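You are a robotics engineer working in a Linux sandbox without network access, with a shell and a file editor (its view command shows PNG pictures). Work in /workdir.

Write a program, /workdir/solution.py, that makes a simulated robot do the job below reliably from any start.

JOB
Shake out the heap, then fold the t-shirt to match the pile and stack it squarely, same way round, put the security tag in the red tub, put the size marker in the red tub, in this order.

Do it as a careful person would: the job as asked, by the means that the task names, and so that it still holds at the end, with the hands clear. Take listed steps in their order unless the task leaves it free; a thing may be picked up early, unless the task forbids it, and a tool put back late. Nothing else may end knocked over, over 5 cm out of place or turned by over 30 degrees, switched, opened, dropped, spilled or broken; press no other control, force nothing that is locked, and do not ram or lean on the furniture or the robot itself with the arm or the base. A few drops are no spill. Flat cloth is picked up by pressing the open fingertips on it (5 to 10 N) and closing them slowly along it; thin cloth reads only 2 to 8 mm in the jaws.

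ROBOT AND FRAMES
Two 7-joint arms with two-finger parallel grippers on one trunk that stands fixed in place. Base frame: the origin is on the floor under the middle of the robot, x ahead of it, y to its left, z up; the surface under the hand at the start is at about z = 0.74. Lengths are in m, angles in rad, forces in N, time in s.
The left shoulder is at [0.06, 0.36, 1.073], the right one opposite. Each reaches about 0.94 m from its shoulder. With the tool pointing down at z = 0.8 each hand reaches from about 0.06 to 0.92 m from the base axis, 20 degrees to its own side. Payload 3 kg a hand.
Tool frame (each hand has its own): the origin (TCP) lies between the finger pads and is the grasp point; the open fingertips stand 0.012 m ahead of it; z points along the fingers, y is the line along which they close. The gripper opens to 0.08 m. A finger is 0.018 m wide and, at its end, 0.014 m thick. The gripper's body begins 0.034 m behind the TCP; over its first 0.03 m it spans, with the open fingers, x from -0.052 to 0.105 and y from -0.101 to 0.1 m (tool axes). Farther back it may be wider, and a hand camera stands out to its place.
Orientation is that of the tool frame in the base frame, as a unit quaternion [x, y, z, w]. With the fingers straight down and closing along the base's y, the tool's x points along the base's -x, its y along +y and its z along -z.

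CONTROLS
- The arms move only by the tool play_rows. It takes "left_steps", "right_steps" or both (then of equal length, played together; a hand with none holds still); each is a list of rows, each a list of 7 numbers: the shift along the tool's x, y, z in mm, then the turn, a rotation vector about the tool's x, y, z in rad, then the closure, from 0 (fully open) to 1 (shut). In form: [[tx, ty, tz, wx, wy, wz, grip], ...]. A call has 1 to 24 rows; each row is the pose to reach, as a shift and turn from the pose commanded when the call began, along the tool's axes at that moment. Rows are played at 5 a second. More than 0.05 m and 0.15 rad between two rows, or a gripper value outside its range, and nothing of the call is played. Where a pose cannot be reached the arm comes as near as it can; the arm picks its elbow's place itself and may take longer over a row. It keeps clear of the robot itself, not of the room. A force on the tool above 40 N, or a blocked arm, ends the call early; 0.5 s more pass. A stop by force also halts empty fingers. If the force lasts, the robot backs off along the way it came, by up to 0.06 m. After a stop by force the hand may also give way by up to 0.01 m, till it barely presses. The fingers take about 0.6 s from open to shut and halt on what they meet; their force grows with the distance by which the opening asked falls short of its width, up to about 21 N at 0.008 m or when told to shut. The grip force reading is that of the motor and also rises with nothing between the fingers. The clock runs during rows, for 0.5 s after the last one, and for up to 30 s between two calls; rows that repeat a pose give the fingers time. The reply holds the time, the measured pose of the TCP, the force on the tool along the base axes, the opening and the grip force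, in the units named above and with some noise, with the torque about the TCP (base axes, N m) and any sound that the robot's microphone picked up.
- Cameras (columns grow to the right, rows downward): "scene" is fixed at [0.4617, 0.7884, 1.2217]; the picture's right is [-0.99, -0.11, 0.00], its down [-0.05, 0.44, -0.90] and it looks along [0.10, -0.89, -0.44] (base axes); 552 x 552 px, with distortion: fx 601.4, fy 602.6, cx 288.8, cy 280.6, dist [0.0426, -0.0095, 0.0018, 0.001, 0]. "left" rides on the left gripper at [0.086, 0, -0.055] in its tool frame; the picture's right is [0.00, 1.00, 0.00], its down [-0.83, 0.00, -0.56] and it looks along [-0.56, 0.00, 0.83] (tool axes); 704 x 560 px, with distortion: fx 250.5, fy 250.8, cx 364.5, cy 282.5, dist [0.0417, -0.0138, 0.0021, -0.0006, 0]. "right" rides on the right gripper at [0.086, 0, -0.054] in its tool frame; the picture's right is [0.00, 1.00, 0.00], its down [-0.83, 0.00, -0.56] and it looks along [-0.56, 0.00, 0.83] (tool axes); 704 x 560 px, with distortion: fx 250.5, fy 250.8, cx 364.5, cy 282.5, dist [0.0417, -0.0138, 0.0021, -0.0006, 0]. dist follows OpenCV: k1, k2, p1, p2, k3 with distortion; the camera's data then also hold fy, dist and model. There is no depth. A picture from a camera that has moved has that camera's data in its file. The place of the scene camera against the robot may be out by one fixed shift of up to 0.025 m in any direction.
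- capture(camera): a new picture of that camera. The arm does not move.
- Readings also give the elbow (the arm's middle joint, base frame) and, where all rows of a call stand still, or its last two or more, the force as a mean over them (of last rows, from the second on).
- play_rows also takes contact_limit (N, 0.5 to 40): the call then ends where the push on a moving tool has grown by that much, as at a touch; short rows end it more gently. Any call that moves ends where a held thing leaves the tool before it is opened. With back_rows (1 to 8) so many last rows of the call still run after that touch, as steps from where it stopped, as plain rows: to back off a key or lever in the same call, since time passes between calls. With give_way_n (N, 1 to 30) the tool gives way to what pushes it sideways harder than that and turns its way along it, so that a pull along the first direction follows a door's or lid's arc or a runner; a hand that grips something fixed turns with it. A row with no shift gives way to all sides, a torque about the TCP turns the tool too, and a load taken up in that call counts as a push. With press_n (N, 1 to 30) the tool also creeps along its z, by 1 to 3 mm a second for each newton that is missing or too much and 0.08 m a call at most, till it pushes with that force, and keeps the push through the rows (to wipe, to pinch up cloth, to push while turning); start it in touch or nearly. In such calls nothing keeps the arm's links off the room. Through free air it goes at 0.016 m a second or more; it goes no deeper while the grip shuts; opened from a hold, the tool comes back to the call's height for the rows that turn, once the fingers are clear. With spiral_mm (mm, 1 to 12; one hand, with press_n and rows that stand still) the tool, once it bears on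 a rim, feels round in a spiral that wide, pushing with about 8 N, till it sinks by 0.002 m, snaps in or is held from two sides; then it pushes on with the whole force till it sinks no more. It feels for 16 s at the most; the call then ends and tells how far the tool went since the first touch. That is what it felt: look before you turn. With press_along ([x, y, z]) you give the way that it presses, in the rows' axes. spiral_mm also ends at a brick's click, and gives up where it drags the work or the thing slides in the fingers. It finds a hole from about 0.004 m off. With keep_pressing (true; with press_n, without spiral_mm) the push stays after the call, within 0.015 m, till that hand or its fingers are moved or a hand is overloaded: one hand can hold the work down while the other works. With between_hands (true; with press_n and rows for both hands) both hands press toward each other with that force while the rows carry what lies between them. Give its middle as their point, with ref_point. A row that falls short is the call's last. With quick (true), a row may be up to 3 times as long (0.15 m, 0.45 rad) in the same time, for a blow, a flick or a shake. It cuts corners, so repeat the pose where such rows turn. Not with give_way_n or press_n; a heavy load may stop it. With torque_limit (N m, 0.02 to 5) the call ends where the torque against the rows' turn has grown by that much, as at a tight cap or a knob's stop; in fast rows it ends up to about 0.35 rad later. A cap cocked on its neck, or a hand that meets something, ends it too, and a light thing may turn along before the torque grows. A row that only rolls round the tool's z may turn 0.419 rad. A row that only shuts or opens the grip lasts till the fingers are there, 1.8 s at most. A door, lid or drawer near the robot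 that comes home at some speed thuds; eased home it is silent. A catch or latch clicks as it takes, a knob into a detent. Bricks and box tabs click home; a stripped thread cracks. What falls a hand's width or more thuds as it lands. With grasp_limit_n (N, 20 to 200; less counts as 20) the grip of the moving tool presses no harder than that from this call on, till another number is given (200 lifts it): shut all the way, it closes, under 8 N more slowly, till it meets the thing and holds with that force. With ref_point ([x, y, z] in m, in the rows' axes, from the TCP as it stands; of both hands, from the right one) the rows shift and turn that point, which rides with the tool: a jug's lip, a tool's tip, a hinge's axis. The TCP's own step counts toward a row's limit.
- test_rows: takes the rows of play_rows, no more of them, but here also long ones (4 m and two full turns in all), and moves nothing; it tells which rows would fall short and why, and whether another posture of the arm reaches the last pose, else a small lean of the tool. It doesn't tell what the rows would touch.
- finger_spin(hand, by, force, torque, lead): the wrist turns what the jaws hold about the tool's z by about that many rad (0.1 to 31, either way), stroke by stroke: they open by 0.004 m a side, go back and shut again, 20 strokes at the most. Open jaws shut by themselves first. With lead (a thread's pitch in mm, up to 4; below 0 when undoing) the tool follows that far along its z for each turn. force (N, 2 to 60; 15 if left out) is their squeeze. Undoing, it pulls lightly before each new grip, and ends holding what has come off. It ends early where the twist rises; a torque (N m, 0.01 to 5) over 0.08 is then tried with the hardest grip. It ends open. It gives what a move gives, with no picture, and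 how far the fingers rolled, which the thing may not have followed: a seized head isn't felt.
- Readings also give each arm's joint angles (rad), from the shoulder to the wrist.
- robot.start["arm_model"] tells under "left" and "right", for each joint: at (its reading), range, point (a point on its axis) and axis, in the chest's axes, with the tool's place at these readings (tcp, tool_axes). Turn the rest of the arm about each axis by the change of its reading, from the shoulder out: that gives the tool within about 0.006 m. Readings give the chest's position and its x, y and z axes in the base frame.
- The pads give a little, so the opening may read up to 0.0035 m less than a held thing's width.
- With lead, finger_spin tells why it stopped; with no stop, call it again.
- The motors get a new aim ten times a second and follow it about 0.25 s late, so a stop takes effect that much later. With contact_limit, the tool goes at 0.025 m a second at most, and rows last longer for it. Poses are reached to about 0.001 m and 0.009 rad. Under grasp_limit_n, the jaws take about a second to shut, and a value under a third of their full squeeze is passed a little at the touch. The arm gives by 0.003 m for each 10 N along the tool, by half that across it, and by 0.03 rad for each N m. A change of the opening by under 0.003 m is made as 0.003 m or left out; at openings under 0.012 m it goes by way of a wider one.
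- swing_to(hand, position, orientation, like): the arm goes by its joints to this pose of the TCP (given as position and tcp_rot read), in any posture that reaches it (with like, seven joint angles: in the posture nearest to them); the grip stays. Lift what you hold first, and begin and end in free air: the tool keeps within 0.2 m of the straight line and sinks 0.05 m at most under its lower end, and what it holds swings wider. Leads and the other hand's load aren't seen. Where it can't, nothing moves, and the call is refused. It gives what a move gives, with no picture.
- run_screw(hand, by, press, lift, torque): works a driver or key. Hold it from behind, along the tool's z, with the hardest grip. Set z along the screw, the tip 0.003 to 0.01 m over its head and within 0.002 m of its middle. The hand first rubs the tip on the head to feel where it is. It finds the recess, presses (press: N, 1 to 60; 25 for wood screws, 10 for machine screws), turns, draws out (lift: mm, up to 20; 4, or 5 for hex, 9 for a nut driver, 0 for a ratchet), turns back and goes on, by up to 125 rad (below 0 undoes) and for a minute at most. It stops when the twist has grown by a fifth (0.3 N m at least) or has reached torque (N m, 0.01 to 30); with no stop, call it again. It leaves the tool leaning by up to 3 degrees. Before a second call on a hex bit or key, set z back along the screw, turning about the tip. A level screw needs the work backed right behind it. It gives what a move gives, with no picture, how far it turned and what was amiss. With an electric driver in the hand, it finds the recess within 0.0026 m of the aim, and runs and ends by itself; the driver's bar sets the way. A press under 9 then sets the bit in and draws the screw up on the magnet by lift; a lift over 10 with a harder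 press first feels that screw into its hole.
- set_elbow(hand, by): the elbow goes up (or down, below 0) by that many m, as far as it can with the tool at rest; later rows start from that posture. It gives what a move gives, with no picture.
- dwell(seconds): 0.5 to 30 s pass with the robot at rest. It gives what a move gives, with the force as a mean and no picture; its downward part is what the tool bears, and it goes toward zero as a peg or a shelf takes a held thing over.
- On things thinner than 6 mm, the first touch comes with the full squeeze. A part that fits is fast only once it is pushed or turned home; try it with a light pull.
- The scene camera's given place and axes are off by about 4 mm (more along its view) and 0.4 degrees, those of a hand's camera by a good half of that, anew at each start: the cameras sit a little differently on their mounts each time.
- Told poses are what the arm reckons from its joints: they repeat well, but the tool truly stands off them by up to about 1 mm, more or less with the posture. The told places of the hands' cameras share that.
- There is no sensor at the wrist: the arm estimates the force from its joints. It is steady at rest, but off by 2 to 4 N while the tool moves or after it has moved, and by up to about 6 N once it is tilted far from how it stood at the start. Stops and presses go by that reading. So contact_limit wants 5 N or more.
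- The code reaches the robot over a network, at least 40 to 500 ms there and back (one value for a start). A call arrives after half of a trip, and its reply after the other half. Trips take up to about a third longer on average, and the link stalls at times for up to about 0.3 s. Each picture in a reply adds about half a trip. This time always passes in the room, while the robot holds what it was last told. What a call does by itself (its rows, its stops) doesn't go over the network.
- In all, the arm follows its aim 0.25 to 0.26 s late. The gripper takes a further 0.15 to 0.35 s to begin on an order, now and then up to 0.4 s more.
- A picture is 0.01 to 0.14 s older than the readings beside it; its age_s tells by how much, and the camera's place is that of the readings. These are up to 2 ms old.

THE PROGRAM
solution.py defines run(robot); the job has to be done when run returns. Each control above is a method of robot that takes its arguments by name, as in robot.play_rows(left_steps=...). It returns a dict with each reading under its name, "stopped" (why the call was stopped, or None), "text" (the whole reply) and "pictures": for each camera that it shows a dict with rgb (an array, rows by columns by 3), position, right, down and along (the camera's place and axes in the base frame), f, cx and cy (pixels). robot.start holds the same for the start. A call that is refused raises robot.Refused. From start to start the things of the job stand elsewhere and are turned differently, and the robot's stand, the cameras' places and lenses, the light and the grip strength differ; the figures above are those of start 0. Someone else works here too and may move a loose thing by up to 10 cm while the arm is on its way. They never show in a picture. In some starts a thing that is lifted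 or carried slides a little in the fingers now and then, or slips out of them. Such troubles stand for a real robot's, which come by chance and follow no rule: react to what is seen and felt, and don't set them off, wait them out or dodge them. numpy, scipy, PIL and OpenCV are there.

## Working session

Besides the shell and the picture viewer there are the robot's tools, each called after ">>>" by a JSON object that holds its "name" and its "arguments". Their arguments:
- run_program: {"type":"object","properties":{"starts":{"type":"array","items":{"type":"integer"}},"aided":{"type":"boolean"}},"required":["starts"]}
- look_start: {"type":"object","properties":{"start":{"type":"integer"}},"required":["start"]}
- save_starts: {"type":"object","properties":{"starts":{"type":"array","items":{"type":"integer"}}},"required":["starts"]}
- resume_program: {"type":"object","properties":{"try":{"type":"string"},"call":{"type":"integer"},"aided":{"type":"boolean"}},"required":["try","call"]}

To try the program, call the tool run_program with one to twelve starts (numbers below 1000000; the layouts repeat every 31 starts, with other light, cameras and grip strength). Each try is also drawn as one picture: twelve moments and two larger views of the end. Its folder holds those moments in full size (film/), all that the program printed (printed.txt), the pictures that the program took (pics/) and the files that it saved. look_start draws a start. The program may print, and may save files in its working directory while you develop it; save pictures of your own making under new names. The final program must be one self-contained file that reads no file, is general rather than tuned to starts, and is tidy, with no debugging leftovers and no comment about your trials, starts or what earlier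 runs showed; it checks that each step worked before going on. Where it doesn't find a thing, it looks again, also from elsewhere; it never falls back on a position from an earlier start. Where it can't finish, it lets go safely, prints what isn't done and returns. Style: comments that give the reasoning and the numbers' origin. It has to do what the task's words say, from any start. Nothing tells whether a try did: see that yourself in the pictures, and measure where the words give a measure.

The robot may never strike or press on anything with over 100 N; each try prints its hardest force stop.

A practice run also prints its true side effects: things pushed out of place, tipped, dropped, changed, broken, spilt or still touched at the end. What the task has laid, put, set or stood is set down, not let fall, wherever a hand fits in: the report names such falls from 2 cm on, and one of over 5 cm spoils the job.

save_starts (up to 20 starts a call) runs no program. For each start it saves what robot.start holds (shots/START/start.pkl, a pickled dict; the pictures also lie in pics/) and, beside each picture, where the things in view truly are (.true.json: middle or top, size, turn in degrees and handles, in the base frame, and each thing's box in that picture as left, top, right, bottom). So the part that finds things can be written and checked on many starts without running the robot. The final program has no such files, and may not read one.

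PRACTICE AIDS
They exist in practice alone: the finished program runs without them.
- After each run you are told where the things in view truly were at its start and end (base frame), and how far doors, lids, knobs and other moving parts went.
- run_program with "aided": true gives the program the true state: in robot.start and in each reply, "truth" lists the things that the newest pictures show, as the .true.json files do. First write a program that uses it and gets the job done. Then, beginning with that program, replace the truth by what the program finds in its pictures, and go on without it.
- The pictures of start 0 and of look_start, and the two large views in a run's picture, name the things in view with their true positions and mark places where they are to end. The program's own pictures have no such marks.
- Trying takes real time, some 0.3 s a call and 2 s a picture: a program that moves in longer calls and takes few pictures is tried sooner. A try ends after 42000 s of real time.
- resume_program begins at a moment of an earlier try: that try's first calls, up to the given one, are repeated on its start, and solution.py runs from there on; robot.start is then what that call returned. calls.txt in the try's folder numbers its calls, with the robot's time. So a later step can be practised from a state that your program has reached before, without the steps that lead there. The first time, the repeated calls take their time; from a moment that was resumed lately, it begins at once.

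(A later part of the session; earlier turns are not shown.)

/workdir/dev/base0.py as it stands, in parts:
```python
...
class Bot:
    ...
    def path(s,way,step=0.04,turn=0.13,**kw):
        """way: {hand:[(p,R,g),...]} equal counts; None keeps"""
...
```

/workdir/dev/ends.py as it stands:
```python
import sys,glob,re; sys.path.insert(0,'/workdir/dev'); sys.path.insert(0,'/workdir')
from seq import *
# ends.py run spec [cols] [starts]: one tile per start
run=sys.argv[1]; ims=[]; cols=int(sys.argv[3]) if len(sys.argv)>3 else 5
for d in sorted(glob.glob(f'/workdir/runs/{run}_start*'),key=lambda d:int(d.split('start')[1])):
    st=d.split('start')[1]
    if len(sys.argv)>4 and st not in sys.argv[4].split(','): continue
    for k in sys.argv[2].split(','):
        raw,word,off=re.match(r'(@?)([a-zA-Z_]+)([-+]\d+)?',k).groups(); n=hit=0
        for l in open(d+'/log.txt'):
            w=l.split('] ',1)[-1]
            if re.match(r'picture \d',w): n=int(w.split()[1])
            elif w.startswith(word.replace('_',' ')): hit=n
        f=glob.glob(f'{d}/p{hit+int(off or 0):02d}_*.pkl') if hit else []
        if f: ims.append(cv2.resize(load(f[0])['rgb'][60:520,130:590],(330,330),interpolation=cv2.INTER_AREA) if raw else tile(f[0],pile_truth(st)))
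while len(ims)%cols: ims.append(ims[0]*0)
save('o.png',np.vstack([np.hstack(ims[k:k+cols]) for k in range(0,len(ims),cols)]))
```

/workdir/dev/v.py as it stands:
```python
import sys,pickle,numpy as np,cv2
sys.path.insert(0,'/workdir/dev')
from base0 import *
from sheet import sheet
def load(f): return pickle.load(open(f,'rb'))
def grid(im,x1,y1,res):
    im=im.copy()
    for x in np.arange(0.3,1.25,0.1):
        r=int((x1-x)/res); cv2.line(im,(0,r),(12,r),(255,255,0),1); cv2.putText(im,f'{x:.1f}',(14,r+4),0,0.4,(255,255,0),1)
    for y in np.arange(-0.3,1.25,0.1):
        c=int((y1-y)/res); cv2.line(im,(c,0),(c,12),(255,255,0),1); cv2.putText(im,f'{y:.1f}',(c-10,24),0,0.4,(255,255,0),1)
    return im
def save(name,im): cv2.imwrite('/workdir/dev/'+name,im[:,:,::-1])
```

>>> {"name": "run_program", "arguments": {"starts": [147,149,150,151,152,154,156,157,158,159,168,174], "aided": true}}

```text
start 147: the program ran to its end; ended at 701 s after 338 calls; force stops 0; side effects: none; picture: runs/046_start147/film.png
truly, at the start (base frame, m): blue t-shirt middle [0.719, 0.293, 0.77], its own corners (two of the hem, then the upper outer ends) [[0.648, 0.285, 0.742], [0.703, 0.291, 0.741], [0.755, 0.191, 0.741], [0.659, 0.368, 0.741]], the middle of its top edge [0.805, 0.266, 0.744], 20% lying open; security tag middle [0.529, -0.294, 0.749], turned -143.0 degrees; red tub top [0.641, -0.194, 0.743], turned -96.0 degrees; size marker middle [0.531, -0.234, 0.75], turned 10.0 degrees; folded blue t-shirt middle [0.617, 0.004, 0.771], turned -94.0 degrees; folded blue t-shirt middle [0.627, 0.003, 0.75], turned -97.0 degrees; rim block pack middle [0.595, -0.599, 0.802], turned -85.0 degrees; red tub middle [0.641, -0.194, 0.762], turned -96.0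 degrees; lint sheet pack middle [0.665, -0.599, 0.807], turned -86.0 degrees; lint sheet pack middle [0.595, -0.682, 0.807], turned -85.0 degrees; rim block pack middle [0.665, -0.682, 0.802], turned -94.0 degrees; display hook middle [0.785, -0.54, 0.807], turned -90.0 degrees
truly, at the end (base frame, m): blue t-shirt middle [0.611, 0.001, 0.794], its own corners (two of the hem, then the upper outer ends) [[0.703, 0.053, 0.783], [0.673, -0.049, 0.792], [0.652, 0.014, 0.785], [0.644, 0.022, 0.782]], the middle of its top edge [0.719, 0.002, 0.791], 28% lying open; security tag middle [0.621, -0.196, 0.753], turned -97.0 degrees; red tub top [0.641, -0.194, 0.743], turned -96.0 degrees; size marker middle [0.531, -0.234, 0.75], turned 10.0 degrees; red tub middle [0.641, -0.194, 0.762], turned -96.0 degrees; folded blue t-shirt middle [0.628, 0.004, 0.771], turned -93.0 degrees; folded blue t-shirt middle [0.637, 0.004, 0.75], turned -96.0 degrees; clothes basket middle [0.911, -0.112, 0.765], turned -92.0 degrees; display hook middle [0.785, -0.54, 0.807], turned -90.0 degrees
EXC .py", line 134, in call
    reply = getattr(self.robot, control)(**arguments)
  File "solution.py", line 1251, in call
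    if _NOW['t']>HARD: raise RuntimeError('hard cap')
                       ^^^^^^^^^^^^^^^^^^^^^^^^^^^^^^
RuntimeError: hard cap

start 149: the program ran to its end; ended at 536 s after 239 calls; force stops 0; side effects: tee is still touched; picture: runs/046_start149/film.png
truly, at the start (base frame, m): blue t-shirt middle [0.668, 0.393, 0.77], its own corners (two of the hem, then the upper outer ends) [[0.598, 0.385, 0.742], [0.653, 0.391, 0.741], [0.705, 0.291, 0.741], [0.609, 0.468, 0.741]], the middle of its top edge [0.755, 0.366, 0.744], 20% lying open; security tag middle [0.478, -0.032, 0.749], turned 176.0 degrees; red tub top [0.639, -0.142, 0.743], turned -66.0 degrees; size marker middle [0.518, -0.125, 0.75], turned 57.0 degrees; folded blue t-shirt middle [0.578, 0.12, 0.771], turned -88.0 degrees; folded blue t-shirt middle [0.588, 0.125, 0.75], turned -91.0 degrees; rim block pack middle [0.545, -0.499, 0.802], turned -85.0 degrees; lint sheet pack middle [0.615, -0.499, 0.807], turned -86.0 degrees; red tub middle [0.639, -0.142, 0.762], turned -66.0 degrees; lint sheet pack middle [0.545, -0.582, 0.807], turned -85.0 degrees; clothes basket middle [0.878, 0.012, 0.765], turned -87.0 degrees; rim block pack middle [0.615, -0.582, 0.802], turned -94.0 degrees; display hook middle [0.735, -0.44, 0.807], turned -90.0 degrees
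truly, at the end (base frame, m): blue t-shirt middle [0.604, 0.453, 0.744], its own corners (two of the hem, then the upper outer ends) [[0.672, 0.259, 0.754], [0.84, 0.531, 0.761], [0.588, 0.691, 0.745], [0.42, 0.27, 0.749]], the middle of its top edge [0.427, 0.52, 0.742], 88% lying open; security tag middle [0.478, -0.032, 0.749], turned 176.0 degrees; red tub top [0.639, -0.142, 0.743], turned -66.0 degrees; size marker middle [0.518, -0.125, 0.75], turned 57.0 degrees; rim block pack middle [0.545, -0.499, 0.802], turned -85.0 degrees; lint sheet pack middle [0.615, -0.499, 0.807], turned -86.0 degrees; red tub middle [0.639, -0.142, 0.762], turned -66.0 degrees; lint sheet pack middle [0.545, -0.582, 0.807], turned -85.0 degrees; rim block pack middle [0.615, -0.582, 0.802], turned -94.0 degrees; display hook middle [0.735, -0.44, 0.807], turned -90.0 degrees
EXC     ~~~~~~~~~~~~~^^
  File "solution.py", line 749, in open_out
    T_cap()  #dev
    ~~~~~^^
  File "solution.py", line 1238, in T_cap
    if _NOW['t']>CAP: raise RuntimeError('cap')
                      ^^^^^^^^^^^^^^^^^^^^^^^^^
RuntimeError: cap

start 150: the program ran to its end; ended at 703 s after 328 calls; force stops 0; side effects: tee is still touched; picture: runs/046_start150/film.png
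truly, at the start (base frame, m): blue t-shirt middle [0.669, 0.393, 0.77], its own corners (two of the hem, then the upper outer ends) [[0.598, 0.385, 0.742], [0.653, 0.391, 0.741], [0.705, 0.291, 0.741], [0.609, 0.468, 0.741]], the middle of its top edge [0.756, 0.366, 0.744], 20% lying open; security tag middle [0.52, -0.115, 0.749], turned 163.0 degrees; red tub top [0.646, -0.145, 0.743], turned -93.0 degrees; size marker middle [0.513, -0.183, 0.75], turned -146.0 degrees; folded blue t-shirt middle [0.58, 0.04, 0.771], turned -89.0 degrees; folded blue t-shirt middle [0.59, 0.044, 0.75], turned -91.0 degrees; red tub middle [0.646, -0.145, 0.762], turned -93.0 degrees; rim block pack middle [0.545, -0.499, 0.802], turned -85.0 degrees; lint sheet pack middle [0.615, -0.499, 0.807], turned -86.0 degrees; clothes basket middle [0.876, 0.006, 0.765], turned -97.0 degrees; display hook middle [0.735, -0.44, 0.807], turned -90.0 degrees
truly, at the end (base frame, m): blue t-shirt middle [0.59, 0.509, 0.757], its own corners (two of the hem, then the upper outer ends) [[0.537, 0.302, 0.742], [0.594, 0.508, 0.742], [0.624, 0.755, 0.764], [0.637, 0.327, 0.754]], the middle of its top edge [0.677, 0.525, 0.742], 41% lying open; security tag middle [0.52, -0.115, 0.749], turned 163.0 degrees; red tub top [0.646, -0.145, 0.743], turned -93.0 degrees; size marker middle [0.513, -0.183, 0.75], turned -146.0 degrees; rim block pack middle [0.545, -0.499, 0.802], turned -85.0 degrees; lint sheet pack middle [0.615, -0.499, 0.807], turned -86.0 degrees; red tub middle [0.646, -0.145, 0.762], turned -93.0 degrees; lint sheet pack middle [0.545, -0.582, 0.807], turned -86.0 degrees; rim block pack middle [0.615, -0.582, 0.802], turned -94.0 degrees; display hook middle [0.735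, -0.44, 0.807], turned -90.0 degrees; folded blue t-shirt middle [0.595, 0.039, 0.771], turned -85.0 degrees
EXC .py", line 134, in call
    reply = getattr(self.robot, control)(**arguments)
  File "solution.py", line 1251, in call
    if _NOW['t']>HARD: raise RuntimeError('hard cap')
                       ^^^^^^^^^^^^^^^^^^^^^^^^^^^^^^
RuntimeError: hard cap

start 151: the program ran to its end; ended at 507 s after 215 calls; force stops 0; side effects: tee is still touched; picture: runs/046_start151/film.png
truly, at the start (base frame, m): blue t-shirt middle [0.651, 0.468, 0.77], its own corners (two of the hem, then the upper outer ends) [[0.722, 0.476, 0.742], [0.666, 0.469, 0.741], [0.615, 0.569, 0.741], [0.711, 0.392, 0.741]], the middle of its top edge [0.564, 0.494, 0.744], 20% lying open; security tag middle [0.518, -0.095, 0.749], turned -92.0 degrees; red tub top [0.647, 0.01, 0.743], turned -88.0 degrees; size marker middle [0.548, -0.036, 0.75], turned -142.0 degrees; folded blue t-shirt middle [0.575, 0.213, 0.771], turned -82.0 degrees; folded blue t-shirt middle [0.586, 0.224, 0.75], turned -84.0 degrees; rim block pack middle [0.545, -0.399, 0.802], turned -85.0 degrees; lint sheet pack middle [0.615, -0.399, 0.807], turned -86.0 degrees; red tub middle [0.647, 0.01, 0.762], turned -88.0 degrees; lint sheet pack middle [0.545, -0.482, 0.807], turned -85.0 degrees; display hook middle [0.735, -0.34, 0.807], turned -90.0 degrees; rim block pack middle [0.615, -0.482, 0.802], turned -94.0 degrees; display hook middle [0.735, -0.4, 0.807], turned -90.0 degrees; clothes basket middle [0.858, 0.074, 0.765], turned -89.0 degrees
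truly, at the end (base frame, m): blue t-shirt middle [0.597, 0.607, 0.753], its own corners (two of the hem, then the upper outer ends) [[0.58, 0.83, 0.767], [0.61, 0.692, 0.742], [0.559, 0.422, 0.741], [0.631, 0.51, 0.763]], the middle of its top edge [0.6, 0.525, 0.741], 37% lying open; security tag middle [0.518, -0.095, 0.749], turned -92.0 degrees; red tub top [0.647, 0.01, 0.743], turned -88.0 degrees; size marker middle [0.548, -0.036, 0.75], turned -142.0 degrees; folded blue t-shirt middle [0.596, 0.224, 0.75], turned -86.0 degrees; folded blue t-shirt middle [0.585, 0.215, 0.771], turned -83.0 degrees; rim block pack middle [0.545, -0.399, 0.802], turned -85.0 degrees; lint sheet pack middle [0.615, -0.399, 0.807], turned -86.0 degrees; lint sheet pack middle [0.545, -0.482, 0.807], turned -85.0 degrees; rim block pack middle [0.615, -0.482, 0.802], turned -94.0 degrees; display hook middle [0.735, -0.34, 0.807], turned -90.0 degrees; display hook middle [0.735, -0.4, 0.807], turned -90.0 degrees; red tub middle [0.647, 0.01, 0.762], turned -88.0 degrees; display hook middle [0.735, -0.46, 0.807], turned -90.0 degrees
EXC     ~~~~~~~~~~~~~^^
  File "solution.py", line 749, in open_out
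    T_cap()  #dev
    ~~~~~^^
  File "solution.py", line 1238, in T_cap
    if _NOW['t']>CAP: raise RuntimeError('cap')
                      ^^^^^^^^^^^^^^^^^^^^^^^^^
RuntimeError: cap

start 152: the program ran to its end; ended at 319 s after 150 calls; force stops 0; side effects: none; picture: runs/046_start152/film.png
truly, at the start (base frame, m): blue t-shirt middle [0.668, 0.393, 0.77], its own corners (two of the hem, then the upper outer ends) [[0.598, 0.385, 0.742], [0.653, 0.391, 0.741], [0.705, 0.291, 0.741], [0.609, 0.468, 0.741]], the middle of its top edge [0.755, 0.366, 0.744], 20% lying open; security tag middle [0.517, -0.164, 0.749], turned -152.0 degrees; red tub top [0.659, -0.13, 0.743], turned -79.0 degrees; size marker middle [0.602, -0.228, 0.75], turned -113.0 degrees; lint sheet pack middle [0.615, -0.499, 0.807], turned -86.0 degrees; folded blue t-shirt middle [0.577, 0.066, 0.771], turned -87.0 degrees; rim block pack middle [0.545, -0.499, 0.802], turned -85.0 degrees; display hook middle [0.735, -0.44, 0.807], turned -90.0 degrees; folded blue t-shirt middle [0.589, 0.072, 0.75], turned -89.0 degrees; red tub middle [0.659, -0.13, 0.762], turned -79.0 degrees; display hook middle [0.735, -0.5, 0.807], turned -90.0 degrees; lint sheet pack middle [0.545, -0.582, 0.807], turned -85.0 degrees; rim block pack middle [0.615, -0.582, 0.802], turned -94.0 degrees; display hook middle [0.735, -0.56, 0.807], turned -90.0 degrees
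truly, at the end (base frame, m): blue t-shirt middle [0.57, 0.061, 0.794], its own corners (two of the hem, then the upper outer ends) [[0.656, 0.099, 0.783], [0.654, 0.021, 0.799], [0.606, 0.104, 0.787], [0.61, 0.118, 0.782]], the middle of its top edge [0.677, 0.056, 0.783], 28% lying open; security tag middle [0.641, -0.136, 0.753], turned -59.0 degrees; red tub top [0.659, -0.13, 0.743], turned -79.0 degrees; size marker middle [0.679, -0.129, 0.754], turned 20.0 degrees; rim block pack middle [0.545, -0.499, 0.802], turned -85.0 degrees; lint sheet pack middle [0.615, -0.499, 0.807], turned -86.0 degrees; red tub middle [0.659, -0.13, 0.762], turned -79.0 degrees; lint sheet pack middle [0.545, -0.582, 0.807], turned -85.0 degrees; rim block pack middle [0.615, -0.582, 0.802], turned -94.0 degrees; display hook middle [0.735, -0.44, 0.807], turned -90.0 degrees

start 154: the program ran to its end; ended at 572 s after 271 calls; force stops 2, the hardest at 77 N; side effects: none; picture: runs/046_start154/film.png
truly, at the start (base frame, m): blue t-shirt middle [0.668, 0.393, 0.77], its own corners (two of the hem, then the upper outer ends) [[0.598, 0.385, 0.742], [0.653, 0.391, 0.741], [0.705, 0.291, 0.741], [0.609, 0.468, 0.741]], the middle of its top edge [0.755, 0.366, 0.744], 20% lying open; security tag middle [0.465, -0.202, 0.749], turned -20.0 degrees; red tub top [0.672, -0.149, 0.743], turned -95.0 degrees; size marker middle [0.5, -0.15, 0.75], turned 107.0 degrees; folded blue t-shirt middle [0.563, 0.09, 0.771], turned -88.0 degrees; folded blue t-shirt middle [0.573, 0.095, 0.75], turned -91.0 degrees; rim block pack middle [0.545, -0.499, 0.802], turned -85.0 degrees; red tub middle [0.672, -0.149, 0.762], turned -95.0 degrees; lint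 sheet pack middle [0.615, -0.499, 0.807], turned -86.0 degrees
truly, at the end (base frame, m): blue t-shirt middle [0.564, 0.097, 0.796], its own corners (two of the hem, then the upper outer ends) [[0.65, 0.118, 0.784], [0.642, 0.058, 0.789], [0.572, 0.119, 0.796], [0.583, 0.155, 0.782]], the middle of its top edge [0.676, 0.112, 0.785], 26% lying open; security tag middle [0.466, -0.21, 0.749], turned -22.0 degrees; red tub top [0.672, -0.149, 0.743], turned -95.0 degrees; size marker middle [0.5, -0.15, 0.75], turned 107.0 degrees; rim block pack middle [0.545, -0.499, 0.802], turned -85.0 degrees; lint sheet pack middle [0.615, -0.499, 0.807], turned -86.0 degrees; red tub middle [0.672, -0.149, 0.762], turned -95.0 degrees; lint sheet pack middle [0.545, -0.582, 0.807], turned -85.0 degrees; rim block pack middle [0.615, -0.582, 0.802], turned -94.0 degrees; display hook middle [0.735, -0.44, 0.807], turned -90.0 degrees
Stopped because stopped in row 11 (right hand): the force on the tool passed its limit at 69 N (the readings are from after the stop); the commanded pose is now the measured one. Not done: put the security tag in the red tub; put the size marker in the red tub.

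start 156: the program ran to its end; ended at 702 s after 310 calls; force stops 0; side effects: tee sizer is still touched; picture: runs/046_start156/film.png
truly, at the start (base frame, m): blue t-shirt middle [0.668, 0.393, 0.77], its own corners (two of the hem, then the upper outer ends) [[0.598, 0.385, 0.742], [0.653, 0.391, 0.741], [0.705, 0.291, 0.741], [0.609, 0.468, 0.741]], the middle of its top edge [0.755, 0.366, 0.744], 20% lying open; security tag middle [0.482, -0.1, 0.749], turned -159.0 degrees; red tub top [0.653, -0.163, 0.743], turned -90.0 degrees; size marker middle [0.545, -0.14, 0.75], turned 71.0 degrees; folded blue t-shirt middle [0.571, 0.076, 0.771], turned -96.0 degrees; rim block pack middle [0.545, -0.499, 0.802], turned -85.0 degrees; folded blue t-shirt middle [0.581, 0.074, 0.75], turned -98.0 degrees; lint sheet pack middle [0.615, -0.499, 0.807], turned -86.0 degrees; lint sheet pack middle [0.545, -0.582, 0.807], turned -85.0 degrees; red tub middle [0.653, -0.163, 0.762], turned -90.0 degrees; rim block pack middle [0.615, -0.582, 0.802], turned -94.0 degrees; display hook middle [0.735, -0.44, 0.807], turned -90.0 degrees; display hook middle [0.735, -0.5, 0.807], turned -90.0 degrees
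truly, at the end (base frame, m): blue t-shirt middle [0.567, 0.08, 0.79], its own corners (two of the hem, then the upper outer ends) [[0.657, 0.141, 0.783], [0.65, 0.034, 0.795], [0.625, 0.063, 0.782], [0.538, 0.127, 0.783]], the middle of its top edge [0.678, 0.062, 0.786], 32% lying open; security tag middle [0.653, -0.141, 0.753], turned -165.0 degrees; red tub top [0.653, -0.163, 0.743], turned -90.0 degrees; size marker middle [0.545, -0.14, 0.75], turned 71.0 degrees; red tub middle [0.653, -0.163, 0.762], turned -90.0 degrees; folded blue t-shirt middle [0.586, 0.075, 0.771], turned -92.0 degrees; folded blue t-shirt middle [0.596, 0.076, 0.75], turned -94.0 degrees; clothes basket middle [0.867, -0.017, 0.765], turned -94.0 degrees
EXC .py", line 134, in call
    reply = getattr(self.robot, control)(**arguments)
  File "solution.py", line 1251, in call
    if _NOW['t']>HARD: raise RuntimeError('hard cap')
                       ^^^^^^^^^^^^^^^^^^^^^^^^^^^^^^
RuntimeError: hard cap

start 157: the program ran to its end; ended at 623 s after 266 calls; force stops 0; side effects: none; picture: runs/046_start157/film.png
truly, at the start (base frame, m): blue t-shirt middle [0.651, 0.318, 0.77], its own corners (two of the hem, then the upper outer ends) [[0.722, 0.326, 0.742], [0.666, 0.319, 0.741], [0.615, 0.419, 0.741], [0.711, 0.242, 0.741]], the middle of its top edge [0.564, 0.344, 0.744], 20% lying open; security tag middle [0.466, -0.219, 0.751], turned -52.0 degrees; red tub top [0.627, -0.203, 0.743], turned -103.0 degrees; size marker middle [0.475, -0.136, 0.75], turned -128.0 degrees; rim block pack middle [0.545, -0.549, 0.802], turned -85.0 degrees; lint sheet pack middle [0.615, -0.549, 0.807], turned -86.0 degrees; red tub middle [0.627, -0.203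, 0.762], turned -103.0 degrees; folded blue t-shirt middle [0.576, 0.023, 0.771], turned -88.0 degrees; lint sheet pack middle [0.545, -0.632, 0.807], turned -85.0 degrees; display hook middle [0.735, -0.49, 0.807], turned -90.0 degrees; folded blue t-shirt middle [0.586, 0.028, 0.75], turned -90.0 degrees; rim block pack middle [0.615, -0.632, 0.802], turned -94.0 degrees; display hook middle [0.735, -0.55, 0.807], turned -90.0 degrees; display hook middle [0.735, -0.61, 0.807], turned -90.0 degrees
truly, at the end (base frame, m): blue t-shirt middle [0.559, 0.03, 0.794], its own corners (two of the hem, then the upper outer ends) [[0.652, 0.068, 0.784], [0.637, -0.022, 0.797], [0.566, 0.066, 0.796], [0.612, 0.048, 0.782]], the middle of its top edge [0.668, 0.025, 0.783], 27% lying open; security tag middle [0.612, -0.199, 0.755], turned -11.0 degrees; red tub top [0.627, -0.203, 0.743], turned -103.0 degrees; size marker middle [0.663, -0.213, 0.754], turned 17.0 degrees; red tub middle [0.627, -0.203, 0.762], turned -103.0 degrees; rim block pack middle [0.545, -0.549, 0.802], turned -85.0 degrees; lint sheet pack middle [0.615, -0.549, 0.807], turned -86.0 degrees; folded blue t-shirt middle [0.586, 0.023, 0.771], turned -87.0 degrees; lint sheet pack middle [0.545, -0.632, 0.807], turned -85.0 degrees

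start 158: the program ran to its end; ended at 546 s after 251 calls; force stops 0; side effects: tee is still touched; picture: runs/046_start158/film.png
truly, at the start (base frame, m): blue t-shirt middle [0.668, 0.493, 0.77], its own corners (two of the hem, then the upper outer ends) [[0.598, 0.485, 0.742], [0.653, 0.491, 0.741], [0.705, 0.391, 0.741], [0.609, 0.568, 0.741]], the middle of its top edge [0.755, 0.466, 0.744], 20% lying open; security tag middle [0.533, -0.047, 0.749], turned 75.0 degrees; red tub top [0.65, -0.057, 0.743], turned -85.0 degrees; size marker middle [0.549, -0.12, 0.75], turned -116.0 degrees; lint sheet pack middle [0.615, -0.399, 0.807], turned -86.0 degrees; rim block pack middle [0.545, -0.399, 0.802], turned -85.0 degrees; display hook middle [0.735, -0.34, 0.807], turned -90.0 degrees; display hook middle [0.735, -0.4, 0.807], turned -90.0 degrees; folded blue t-shirt middle [0.576, 0.174, 0.771], turned -79.0 degrees; lint sheet pack middle [0.545, -0.482, 0.807], turned -85.0 degrees; rim block pack middle [0.615, -0.482, 0.802], turned -94.0 degrees; red tub middle [0.65, -0.057, 0.762], turned -85.0 degrees; folded blue t-shirt middle [0.587, 0.186, 0.75], turned -82.0 degrees; display hook middle [0.735, -0.46, 0.807], turned -90.0 degrees
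truly, at the end (base frame, m): blue t-shirt middle [0.58, 0.611, 0.755], its own corners (two of the hem, then the upper outer ends) [[0.58, 0.595, 0.761], [0.575, 0.488, 0.742], [0.585, 0.413, 0.746], [0.611, 0.849, 0.75]], the middle of its top edge [0.657, 0.621, 0.742], 40% lying open; security tag middle [0.533, -0.047, 0.749], turned 75.0 degrees; red tub top [0.65, -0.057, 0.743], turned -85.0 degrees; size marker middle [0.549, -0.12, 0.75], turned -116.0 degrees; folded blue t-shirt middle [0.587, 0.186, 0.75], turned -82.0 degrees; folded blue t-shirt middle [0.576, 0.174, 0.771], turned -79.0 degrees; rim block pack middle [0.545, -0.399, 0.802], turned -85.0 degrees; lint sheet pack middle [0.615, -0.399, 0.807], turned -86.0 degrees; lint sheet pack middle [0.545, -0.482, 0.807], turned -85.0 degrees; rim block pack middle [0.615, -0.482, 0.802], turned -94.0 degrees; display hook middle [0.735, -0.34, 0.807], turned -90.0 degrees; display hook middle [0.735, -0.4, 0.807], turned -90.0 degrees; red tub middle [0.65, -0.057, 0.762], turned -85.0 degrees; clothes basket middle [0.882, 0.107, 0.765], turned -87.0 degrees; display hook middle [0.735, -0.46, 0.807], turned -90.0 degrees
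EXC     ~~~~~~~~~~~~~^^
  File "solution.py", line 749, in open_out
    T_cap()  #dev
    ~~~~~^^
  File "solution.py", line 1238, in T_cap
    if _NOW['t']>CAP: raise RuntimeError('cap')
                      ^^^^^^^^^^^^^^^^^^^^^^^^^
RuntimeError: cap

start 159: the program ran to its end; ended at 675 s after 331 calls; force stops 0; side effects: none; picture: runs/046_start159/film.png
truly, at the start (base frame, m): blue t-shirt middle [0.668, 0.493, 0.77], its own corners (two of the hem, then the upper outer ends) [[0.598, 0.485, 0.742], [0.653, 0.491, 0.741], [0.705, 0.391, 0.741], [0.609, 0.568, 0.741]], the middle of its top edge [0.755, 0.466, 0.744], 20% lying open; security tag middle [0.517, -0.007, 0.751], turned -64.0 degrees; red tub top [0.577, -0.137, 0.743], turned -158.0 degrees; size marker middle [0.467, 0.004, 0.75], turned -133.0 degrees; folded blue t-shirt middle [0.567, 0.143, 0.771], turned -88.0 degrees; folded blue t-shirt middle [0.577, 0.148, 0.75], turned -90.0 degrees; rim block pack middle [0.545, -0.399, 0.802], turned -85.0 degrees; red tub middle [0.577, -0.137, 0.762], turned -158.0 degrees; lint sheet pack middle [0.615, -0.399, 0.807], turned -86.0 degrees; lint sheet pack middle [0.545, -0.482, 0.807], turned -85.0 degrees; display hook middle [0.735, -0.34, 0.807], turned -90.0 degrees; rim block pack middle [0.615, -0.482, 0.802], turned -94.0 degrees; display hook middle [0.735, -0.4, 0.807], turned -90.0 degrees; display hook middle [0.735, -0.46, 0.807], turned -90.0 degrees
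truly, at the end (base frame, m): blue t-shirt middle [0.55, 0.142, 0.795], its own corners (two of the hem, then the upper outer ends) [[0.619, 0.152, 0.783], [0.638, 0.117, 0.788], [0.555, 0.173, 0.802], [0.592, 0.17, 0.782]], the middle of its top edge [0.657, 0.161, 0.783], 27% lying open; security tag middle [0.566, -0.131, 0.755], turned 22.0 degrees; red tub top [0.577, -0.137, 0.743], turned -158.0 degrees; size marker middle [0.592, -0.183, 0.754], turned -75.0 degrees; rim block pack middle [0.545, -0.399, 0.802], turned -85.0 degrees; lint sheet pack middle [0.615, -0.399, 0.807], turned -86.0 degrees; lint sheet pack middle [0.545, -0.482, 0.807], turned -85.0 degrees; red tub middle [0.577, -0.137, 0.762], turned -158.0 degrees; rim block pack middle [0.615, -0.482, 0.802], turned -94.0 degrees; display hook middle [0.735, -0.34, 0.807], turned -90.0 degrees; display hook middle [0.735, -0.4, 0.807], turned -90.0 degrees; folded blue t-shirt middle [0.572, 0.143, 0.771], turned -87.0 degrees; display hook middle [0.735, -0.46, 0.807], turned -90.0 degrees; folded blue t-shirt middle [0.583, 0.148, 0.75], turned -90.0 degrees

start 168: the program ran to its end; ended at 604 s after 251 calls; force stops 0; side effects: tee is still touched; picture: runs/046_start168/film.png
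truly, at the start (base frame, m): blue t-shirt middle [0.669, 0.293, 0.77], its own corners (two of the hem, then the upper outer ends) [[0.598, 0.285, 0.742], [0.653, 0.291, 0.741], [0.705, 0.191, 0.741], [0.609, 0.368, 0.741]], the middle of its top edge [0.755, 0.266, 0.744], 20% lying open; security tag middle [0.596, -0.206, 0.749], turned -172.0 degrees; red tub top [0.626, -0.321, 0.743], turned 93.0 degrees; size marker middle [0.482, -0.253, 0.75], turned -22.0 degrees; folded blue t-shirt middle [0.583, -0.065, 0.771], turned -84.0 degrees; folded blue t-shirt middle [0.594, -0.057, 0.75], turned -87.0 degrees; red tub middle [0.626, -0.321, 0.762], turned 93.0 degrees; rim block pack middle [0.545, -0.599, 0.802], turned -85.0 degrees; lint sheet pack middle [0.615, -0.599, 0.807], turned -86.0 degrees
truly, at the end (base frame, m): blue t-shirt middle [0.606, 0.394, 0.754], its own corners (two of the hem, then the upper outer ends) [[0.566, 0.378, 0.753], [0.629, 0.225, 0.74], [0.599, 0.237, 0.746], [0.62, 0.651, 0.742]], the middle of its top edge [0.491, 0.434, 0.746], 45% lying open; security tag middle [0.596, -0.206, 0.749], turned -172.0 degrees; red tub top [0.626, -0.321, 0.743], turned 93.0 degrees; size marker middle [0.482, -0.253, 0.75], turned -22.0 degrees; folded blue t-shirt middle [0.602, -0.055, 0.75], turned -86.0 degrees; folded blue t-shirt middle [0.59, -0.064, 0.771], turned -84.0 degrees; red tub middle [0.626, -0.321, 0.762], turned 93.0 degrees; clothes basket middle [0.866, -0.087, 0.765], turned -91.0 degrees; rim block pack middle [0.545, -0.599, 0.802], turned -85.0 degrees; lint sheet pack middle [0.615, -0.599, 0.807], turned -86.0 degrees
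EXC     ~~~~~~~~~~~~~^^
  File "solution.py", line 749, in open_out
    T_cap()  #dev
    ~~~~~^^
  File "solution.py", line 1238, in T_cap
    if _NOW['t']>CAP: raise RuntimeError('cap')
                      ^^^^^^^^^^^^^^^^^^^^^^^^^
RuntimeError: cap

start 174: the program ran to its end; ended at 316 s after 161 calls; force stops 0; side effects: none; picture: runs/046_start174/film.png
truly, at the start (base frame, m): blue t-shirt middle [0.668, 0.393, 0.77], its own corners (two of the hem, then the upper outer ends) [[0.598, 0.385, 0.742], [0.653, 0.391, 0.741], [0.705, 0.291, 0.741], [0.609, 0.468, 0.741]], the middle of its top edge [0.755, 0.366, 0.744], 20% lying open; security tag middle [0.46, -0.074, 0.749], turned -141.0 degrees; red tub top [0.595, -0.131, 0.743], turned -83.0 degrees; size marker middle [0.49, -0.17, 0.75], turned -12.0 degrees; lint sheet pack middle [0.615, -0.499, 0.807], turned -86.0 degrees; rim block pack middle [0.545, -0.499, 0.802], turned -85.0 degrees; display hook middle [0.735, -0.44, 0.807], turned -90.0 degrees; display hook middle [0.735, -0.5, 0.807], turned -90.0 degrees; lint sheet pack middle [0.545, -0.582, 0.807], turned -85.0 degrees; rim block pack middle [0.615, -0.582, 0.802], turned -94.0 degrees; display hook middle [0.735, -0.56, 0.807], turned -90.0 degrees; folded blue t-shirt middle [0.582, 0.079, 0.771], turned -90.0 degrees; folded blue t-shirt middle [0.592, 0.083, 0.75], turned -92.0 degrees; red tub middle [0.595, -0.131, 0.762], turned -83.0 degrees
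truly, at the end (base frame, m): blue t-shirt middle [0.57, 0.076, 0.795], its own corners (two of the hem, then the upper outer ends) [[0.653, 0.117, 0.783], [0.648, 0.036, 0.787], [0.603, 0.1, 0.784], [0.593, 0.094, 0.782]], the middle of its top edge [0.677, 0.08, 0.783], 28% lying open; security tag middle [0.589, -0.153, 0.753], turned 3.0 degrees; red tub top [0.595, -0.131, 0.743], turned -83.0 degrees; size marker middle [0.609, -0.118, 0.754], turned 96.0 degrees; rim block pack middle [0.545, -0.499, 0.802], turned -85.0 degrees; red tub middle [0.595, -0.131, 0.762], turned -83.0 degrees; lint sheet pack middle [0.615, -0.499, 0.807], turned -86.0 degrees; lint sheet pack middle [0.545, -0.582, 0.807], turned -85.0 degrees; rim block pack middle [0.615, -0.582, 0.802], turned -94.0 degrees; display hook middle [0.735, -0.44, 0.807], turned -90.0 degrees
```

```bash
cd /workdir; python3 dev/sizes.py 046; for d in runs/046_*; do grep -h "\] stack\|MISHAP\|flaw\|STOP" $d/log.txt | sed "s/^\[ *\([0-9]*\)[^]]*\] /${d#runs/046_start} \1 /"; done; python3 dev/ends.py 046 stack-1 6
```

```text
046:147 half 0.24 seen 0.222,0.181 table [214. 160.] neck-fold 223 hem-fold 166,180 | end [207. 171.] x -120..87 y -81..90 neck [75. 15.] hem 43,54 top 43
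046:147 half 0.235 seen 0.217,0.185 table [208. 176.] neck-fold 219 hem-fold 172,178 | end [208. 178.] x -110..98 y -88..89 neck [102.   5.] hem 82,60 top 35
046:149 half 0.242 seen 0.228,0.179 table [216. 159.] neck-fold 222 hem-fold 174,197 | end [209. 189.] x -94..113 y -82..106 neck [118.  -1.] hem 65,78 top 30
046:150 half 0.23 seen 0.218,0.169 table [207. 153.] neck-fold 213 hem-fold 183,181 | end [203. 161.] x -113..87 y -82..77 neck [90.  3.] hem 61,60 top 33
046:150 half 0.23 seen 0.222,0.192 table [199. 181.] neck-fold 213 hem-fold 178,190 | end [235. 169.] x -99..68 y -95..136 neck [ 94. -12.] hem 79,73 top 33
046:150 half 0.23 seen 0.222,0.192 table [199. 181.] neck-fold 213 hem-fold 178,190 | end [213. 153.] x -20..133 y 501..714 neck [ 87. 704.] hem 18,110 top 21
046:151 half 0.226 seen 0.21,0.195 table [203. 187.] neck-fold 220 hem-fold 158,158 | end [215. 186.] x -97..87 y -96..117 neck [99. -2.] hem 60,-57 top 35
046:152 half 0.235 seen 0.223,0.191 table [209. 175.] neck-fold 218 hem-fold 183,196 | end [206. 188.] x -110..96 y -101..87 neck [ 99. -15.] hem 81,75 top 33
046:154 half 0.234 seen 0.216,0.172 table [207. 155.] neck-fold 208 hem-fold 187,180 | end [217. 155.] x -100..117 y -77..77 neck [114.  18.] hem 88,78 top 35
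046:156 half 0.233 seen 0.223,0.199 table [205. 187.] neck-fold 219 hem-fold 182,195 | end [208. 199.] x -118..80 y -106..102 neck [ 97. -15.] hem 77,70 top 30
046:156 half 0.235 seen 0.225,0.195 table [203. 181.] neck-fold 215 hem-fold 184,182 | end [201. 195.] x -99..96 y -101..99 neck [108.  -3.] hem 79,83 top 31
046:157 half 0.235 seen 0.22,0.178 table [211. 166.] neck-fold 216 hem-fold 188,187 | end [204. 179.] x -116..88 y -81..98 neck [92. -0.] hem 78,59 top 35
046:158 half 0.242 seen 0.228,0.18 table [213. 161.] neck-fold 224 hem-fold 191,181 | end [208. 166.] x -110..98 y -83..82 neck [101.   2.] hem 72,72 top 33
046:159 half 0.234 seen 0.218,0.176 table [209. 159.] neck-fold 218 hem-fold 184,182 | end [203. 176.] x -111..91 y -89..87 neck [91. 15.] hem 52,70 top 35
046:168 half 0.235 seen 0.218,0.185 table [206. 167.] neck-fold 215 hem-fold 147,188 | end [203. 177.] x -96..105 y -81..95 neck [ 95. -12.] hem 69,69 top 31
046:174 half 0.232 seen 0.214,0.186 table [205. 159.] neck-fold 214 hem-fold 176,171 | end [201. 183.] x -111..90 y -96..86 neck [95.  1.] hem 71,66 top 40
147 237 stack 0.023 0.24 0.191 0.92 seam 0.184 [0.004 0.049]
147 240 flaw the collar does not show in the middle on top
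147 518 STOP stopped in row 20 (left hand): the force on the tool changed by as much as was asked; the commanded pose now l
147 680 stack 0.016 0.231 0.194 0.93 seam 0.093 [ 0.003 -0.002]
147 683 flaw None
149 242 stack 0.038 0.24 0.21 0.89 seam 0.085 [0.029 0.004]
149 244 flaw the shirt does not lie squarely on the pile
149 469 STOP stopped in row 20 (left hand): the force on the tool changed by as much as was asked; the commanded pose now l
150 236 stack 0.027 0.243 0.18 0.92 seam 0.095 [-0.004  0.009]
150 239 MISHAP forced checked
150 656 stack 0.046 0.238 0.236 0.84 seam 0.08 [-0.012 -0.003]
150 659 flaw the shirt does not lie squarely on the pile
151 445 stack 0.042 0.24 0.226 0.85 seam 0.081 [-0.003  0.005]
151 448 flaw the shirt does not lie squarely on the pile
152 255 stack 0.023 0.236 0.202 0.92 seam 0.077 [ 0.005 -0.012]
152 258 flaw None
154 65 STOP stopped in row 14 (left hand): the force on the tool changed by as much as was asked; the commanded pose now l
154 130 STOP stopped in row 2 (left hand): the force on the tool changed by as much as was asked; the commanded pose now li
154 152 STOP stopped in row 5 (left hand): the force on the tool changed by as much as was asked; the commanded pose now li
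154 235 STOP stopped in row 11 (left hand): the force on the tool changed by as much as was asked; the commanded pose now l
154 391 STOP stopped in row 16 (left hand): the force on the tool changed by as much as was asked; the commanded pose now l
154 545 stack 0.027 0.239 0.179 0.93 seam 0.08 [0.021 0.024]
154 547 flaw None
154 561 STOP stopped in row 4 (right hand): the force on the tool passed its limit at 77 N (the readings are from after the
154 561 MISHAP stopped in row 4 (right hand): the force on the tool passed its limit at 77 N (the readings are from after the stop); the commanded pose is now the measured one
154 564 STOP stopped in row 11 (right hand): the force on the tool passed its limit at 69 N (the readings are from after th
156 246 stack 0.03 0.238 0.23 0.9 seam 0.105 [-0.008 -0.014]
156 249 MISHAP forced checked
156 662 stack 0.031 0.235 0.225 0.89 seam 0.092 [-0.001  0.003]
156 665 flaw None
157 554 stack 0.016 0.237 0.191 0.94 seam 0.057 [-0.01   0.007]
157 557 flaw None
158 178 STOP stopped in row 23 (left hand): the force on the tool changed by as much as was asked; the commanded pose now l
158 202 STOP stopped in row 18 (left hand): the force on the tool changed by as much as was asked; the commanded pose now l
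158 477 stack 0.016 0.244 0.189 0.92 seam 0.093 [0.012 0.018]
158 480 MISHAP forced checked
159 221 MISHAP forced packet
159 227 MISHAP swing_to was refused: it found no way there; nothing moved
159 617 stack 0.017 0.234 0.195 0.93 seam 0.092 [-0.001  0.003]
159 619 flaw None
168 103 STOP stopped in row 9 (left hand): the force on the tool changed by as much as was asked; the commanded pose now li
168 283 stack 0.035 0.221 0.217 0.89 seam 0.097 [ 0.015 -0.01 ]
168 286 flaw the shirt does not lie squarely on the pile
174 259 stack 0.019 0.232 0.202 0.94 seam 0.079 [ 0.    -0.004]
174 262 flaw None
```

View /workdir/dev/o.png

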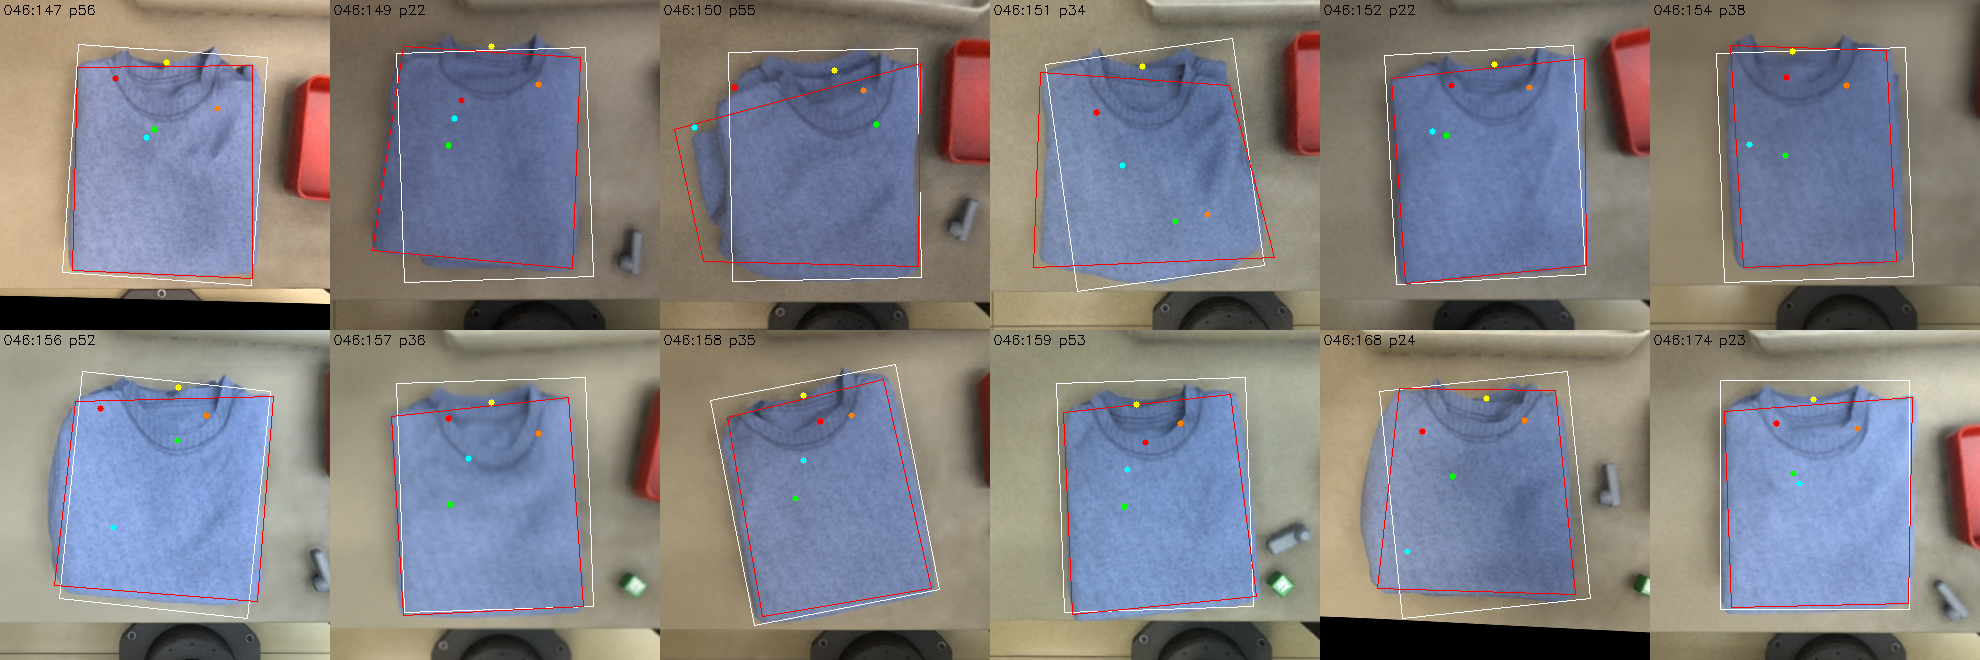

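```bash
cd /workdir; tail -12 runs/046_start154/log.txt | cut -c1-200; tail -16 runs/046_start154/moves.txt | cut -c1-260
```

```text
[ 547.9s c254 r6395] picture 40 scene open 0.26 top 0.817
[ 547.9s c254 r6395] end {'own_corners': [[0.65, 0.118, 0.784], [0.642, 0.058, 0.789], [0.572, 0.119, 0.796], [0.583, 0.155, 0.782]], 'neck': [0.676, 0.112, 0.785], 'corners': [[0.46, 0.161, 0.807], [
[ 547.9s c254 r6395] flaw None
[ 549.6s c256 r6397] picture 41 right open 0.26 top 0.817
[ 550.9s c258 r6399] picture 42 right open 0.26 top 0.817
[ 553.1s c260 r6401] picture 43 right open 0.26 top 0.817
[ 555.1s c262 r6403] picture 44 right open 0.26 top 0.817
[ 556.6s c264 r6405] picture 45 right open 0.26 top 0.817
[ 556.6s c264 r6405] pick security tag [ 0.463 -0.204] ([0.465, -0.202, 0.749], -20.0) room 0.007 yaw -0.37 0 0.044
[ 561.5s c266 r6408] STOP stopped in row 4 (right hand): the force on the tool passed its limit at 77 N (the readings are from after the
[ 561.5s c266 r6408] MISHAP stopped in row 4 (right hand): the force on the tool passed its limit at 77 N (the readings are from after the stop); the commanded pose is now the measured one
[ 564.4s c267 r6410] STOP stopped in row 11 (right hand): the force on the tool passed its limit at 69 N (the readings are from after th
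259 553.1 {'quick': True} | r n4 [0.6341, -0.1879, 1.0007] gap 0.0355 F [0.3, -1.3, 0.2] q [0.272, 0.223, 0.019, 1.967, -0.003, 0.951, -0.508]
261 555.1 {'quick': True} | r n3 [0.5852, -0.0902, 0.9994] gap 0.0355 F [-0.5, 0.4, 0.9] q [0.384, 0.202, 0.094, 1.997, -0.024, 0.946, -0.309]
263 556.6 {'quick': True} | r n3 [0.5051, -0.1614, 0.9305] gap 0.0355 F [0.9, 1.0, 1.2] q [0.344, 0.038, 0.077, 2.429, -0.005, 0.67, -0.377]
265 559.3 {'quick': True} | r n8 [0.462, -0.2034, 0.7958] gap 0.0444 F [-0.6, 0.4, 1.0] q [0.344, 0.281, 0.023, 2.604, -0.026, 0.257, 0.761]
266 561.5 {} | r n4 [0.4634, -0.2041, 0.7571] gap 0.0149 F [0.8, -1.2, 0.8] q [0.354, 0.41, 0.009, 2.569, -0.035, 0.166, 0.766]
      ['stops so far: 1, the hardest at 77 N', 'stopped in row 4 (right hand): the force on the tool passed its limit at 77 N (the readings are from after the stop); the commanded pose is now the measured one']
267 564.4 {} | r n11 [0.4639, -0.2027, 0.7701] gap 0.0005 F [-0.3, -0.3, 0.3] q [0.351, 0.368, 0.014, 2.58, -0.038, 0.197, 0.77]
      ['stops so far: 2, the hardest at 77 N', 'stopped in row 11 (right hand): the force on the tool passed its limit at 69 N (the readings are from after the stop); the commanded pose is now the measured one']
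268 565.9 {} | l n1 [0.599, 0.6006, 1.1484] gap 0.0797 F [0.0, 4.5, -0.7] q [-0.271, 0.253, -0.133, 1.506, -0.066, 1.613, -0.398] | r n1 [0.4638, -0.2026, 0.7697] gap 0.0401 F [-0.8, -0.6, 0.2] q [0.351, 0.37, 0.014, 2.578, -0.038, 0.197, 0.77]
      ['stops so far: 2, the hardest at 77 N']
269 568.6 {} | l n7 [0.6087, 0.6005, 1.187] gap 0.0797 F [0.7, 3.3, 0.1] q [-0.271, 0.298, -0.133, 1.342, -0.061, 1.731, -0.403] | r n7 [0.4647, -0.2013, 0.9503] gap 0.0401 F [-0.5, -0.5, 1.9] q [0.337, -0.143, 0.038, 2.583, 0.003, 0.705, 0.74]
      ['stops so far: 2, the hardest at 77 N']
270 570.1 {'hand': 'right'} | r n0 [0.4507, -0.2806, 1.0499] gap 0.0401 F [0.4, -1.1, 1.7] q [0.236, -0.433, -0.035, 2.573, -0.01, 0.998, 0.211]
      ['stops so far: 2, the hardest at 77 N']
271 572.3 {'hand': 'left'} | l n0 [0.6, 0.4009, 1.1196] gap 0.0797 F [-0.3, 3.8, -0.9] q [-0.07, 0.106, 0.0, 1.768, -0.019, 1.513, -0.063]
      ['stops so far: 2, the hardest at 77 N']
```

```bash
cd /workdir && ls runs/046_start154/film runs/046_start154 | tr '\n' ' ' | cut -c1-900; tail -8 runs/046_start154/calls.txt | cut -c1-300; python3 - <<'EOF'
import sys,glob; sys.path.insert(0,'/workdir/dev'); sys.path.insert(0,'/workdir')
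from seq import *
p=load('/workdir/runs/046_start154/p45_right.pkl')
print([t for t in p['truth'] if 'tag' in t['name'] or 'marker' in t['name']])
im=cv2.imread('/workdir/runs/046_start154/film.png')[...,::-1]; print(im.shape)
h=im.shape[0]; low=im[int(h*0.55):]; low=cv2.resize(low,None,fx=560/low.shape[0],fy=560/low.shape[0])
save('o.png',np.hstack([p['rgb'],low]))
EOF
```

```text
runs/046_start154: calls.txt film film.png log.txt moves.txt p01_left.pkl p02_left.pkl p03_left.pkl p04_left.pkl p05_left.pkl p06_left.pkl p07_left.pkl p08_left.pkl p09_left.pkl p10_left.pkl p11_left.pkl p12_left.pkl p13_left.pkl p14_left.pkl p15_left.pkl p16_left.pkl p17_scene.pkl p18_right.pkl p19_left.pkl p20_left.pkl p21_left.pkl p22_left.pkl p23_left.pkl p24_scene.pkl p25_right.pkl p26_left.pkl p27_left.pkl p28_left.pkl p29_left.pkl p30_left.pkl p31_left.pkl p32_left.pkl p33_left.pkl p34_left.pkl p35_scene.pkl p36_scene.pkl p37_scene.pkl p38_left.pkl p39_left.pkl p40_scene.pkl p41_right.pkl p42_right.pkl p43_right.pkl p44_right.pkl p45_right.pkl pics printed.txt solution.py t0.txt  runs/046_start154/film: 00_0s.png 01_26s.png 02_55s.png 03_96s.png 04_126s.png 05_159s.png 06_200s.png 07_257s.png 08_315s.png 09_431s.png 10_523s.png 11_572s.png 
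264 556.7 s capture
265 559.3 s play_rows
266 561.5 s play_rows
267 564.4 s play_rows
268 565.9 s play_rows
269 568.6 s play_rows
270 570.1 s swing_to
271 572.3 s swing_to
[{'name': 'security tag', 'centre': [0.465, -0.202, 0.749], 'size': [0.05, 0.018, 0.022], 'yaw': -20.0, 'tilt': 90, 'foot_top_z': [0.74, 0.758]}, {'name': 'size marker', 'centre': [0.5, -0.15, 0.75], 'size': [0.02, 0.02, 0.02], 'yaw': 107.0, 'tilt': 0, 'foot_top_z': [0.74, 0.76]}]
(1000, 1280, 3)
```

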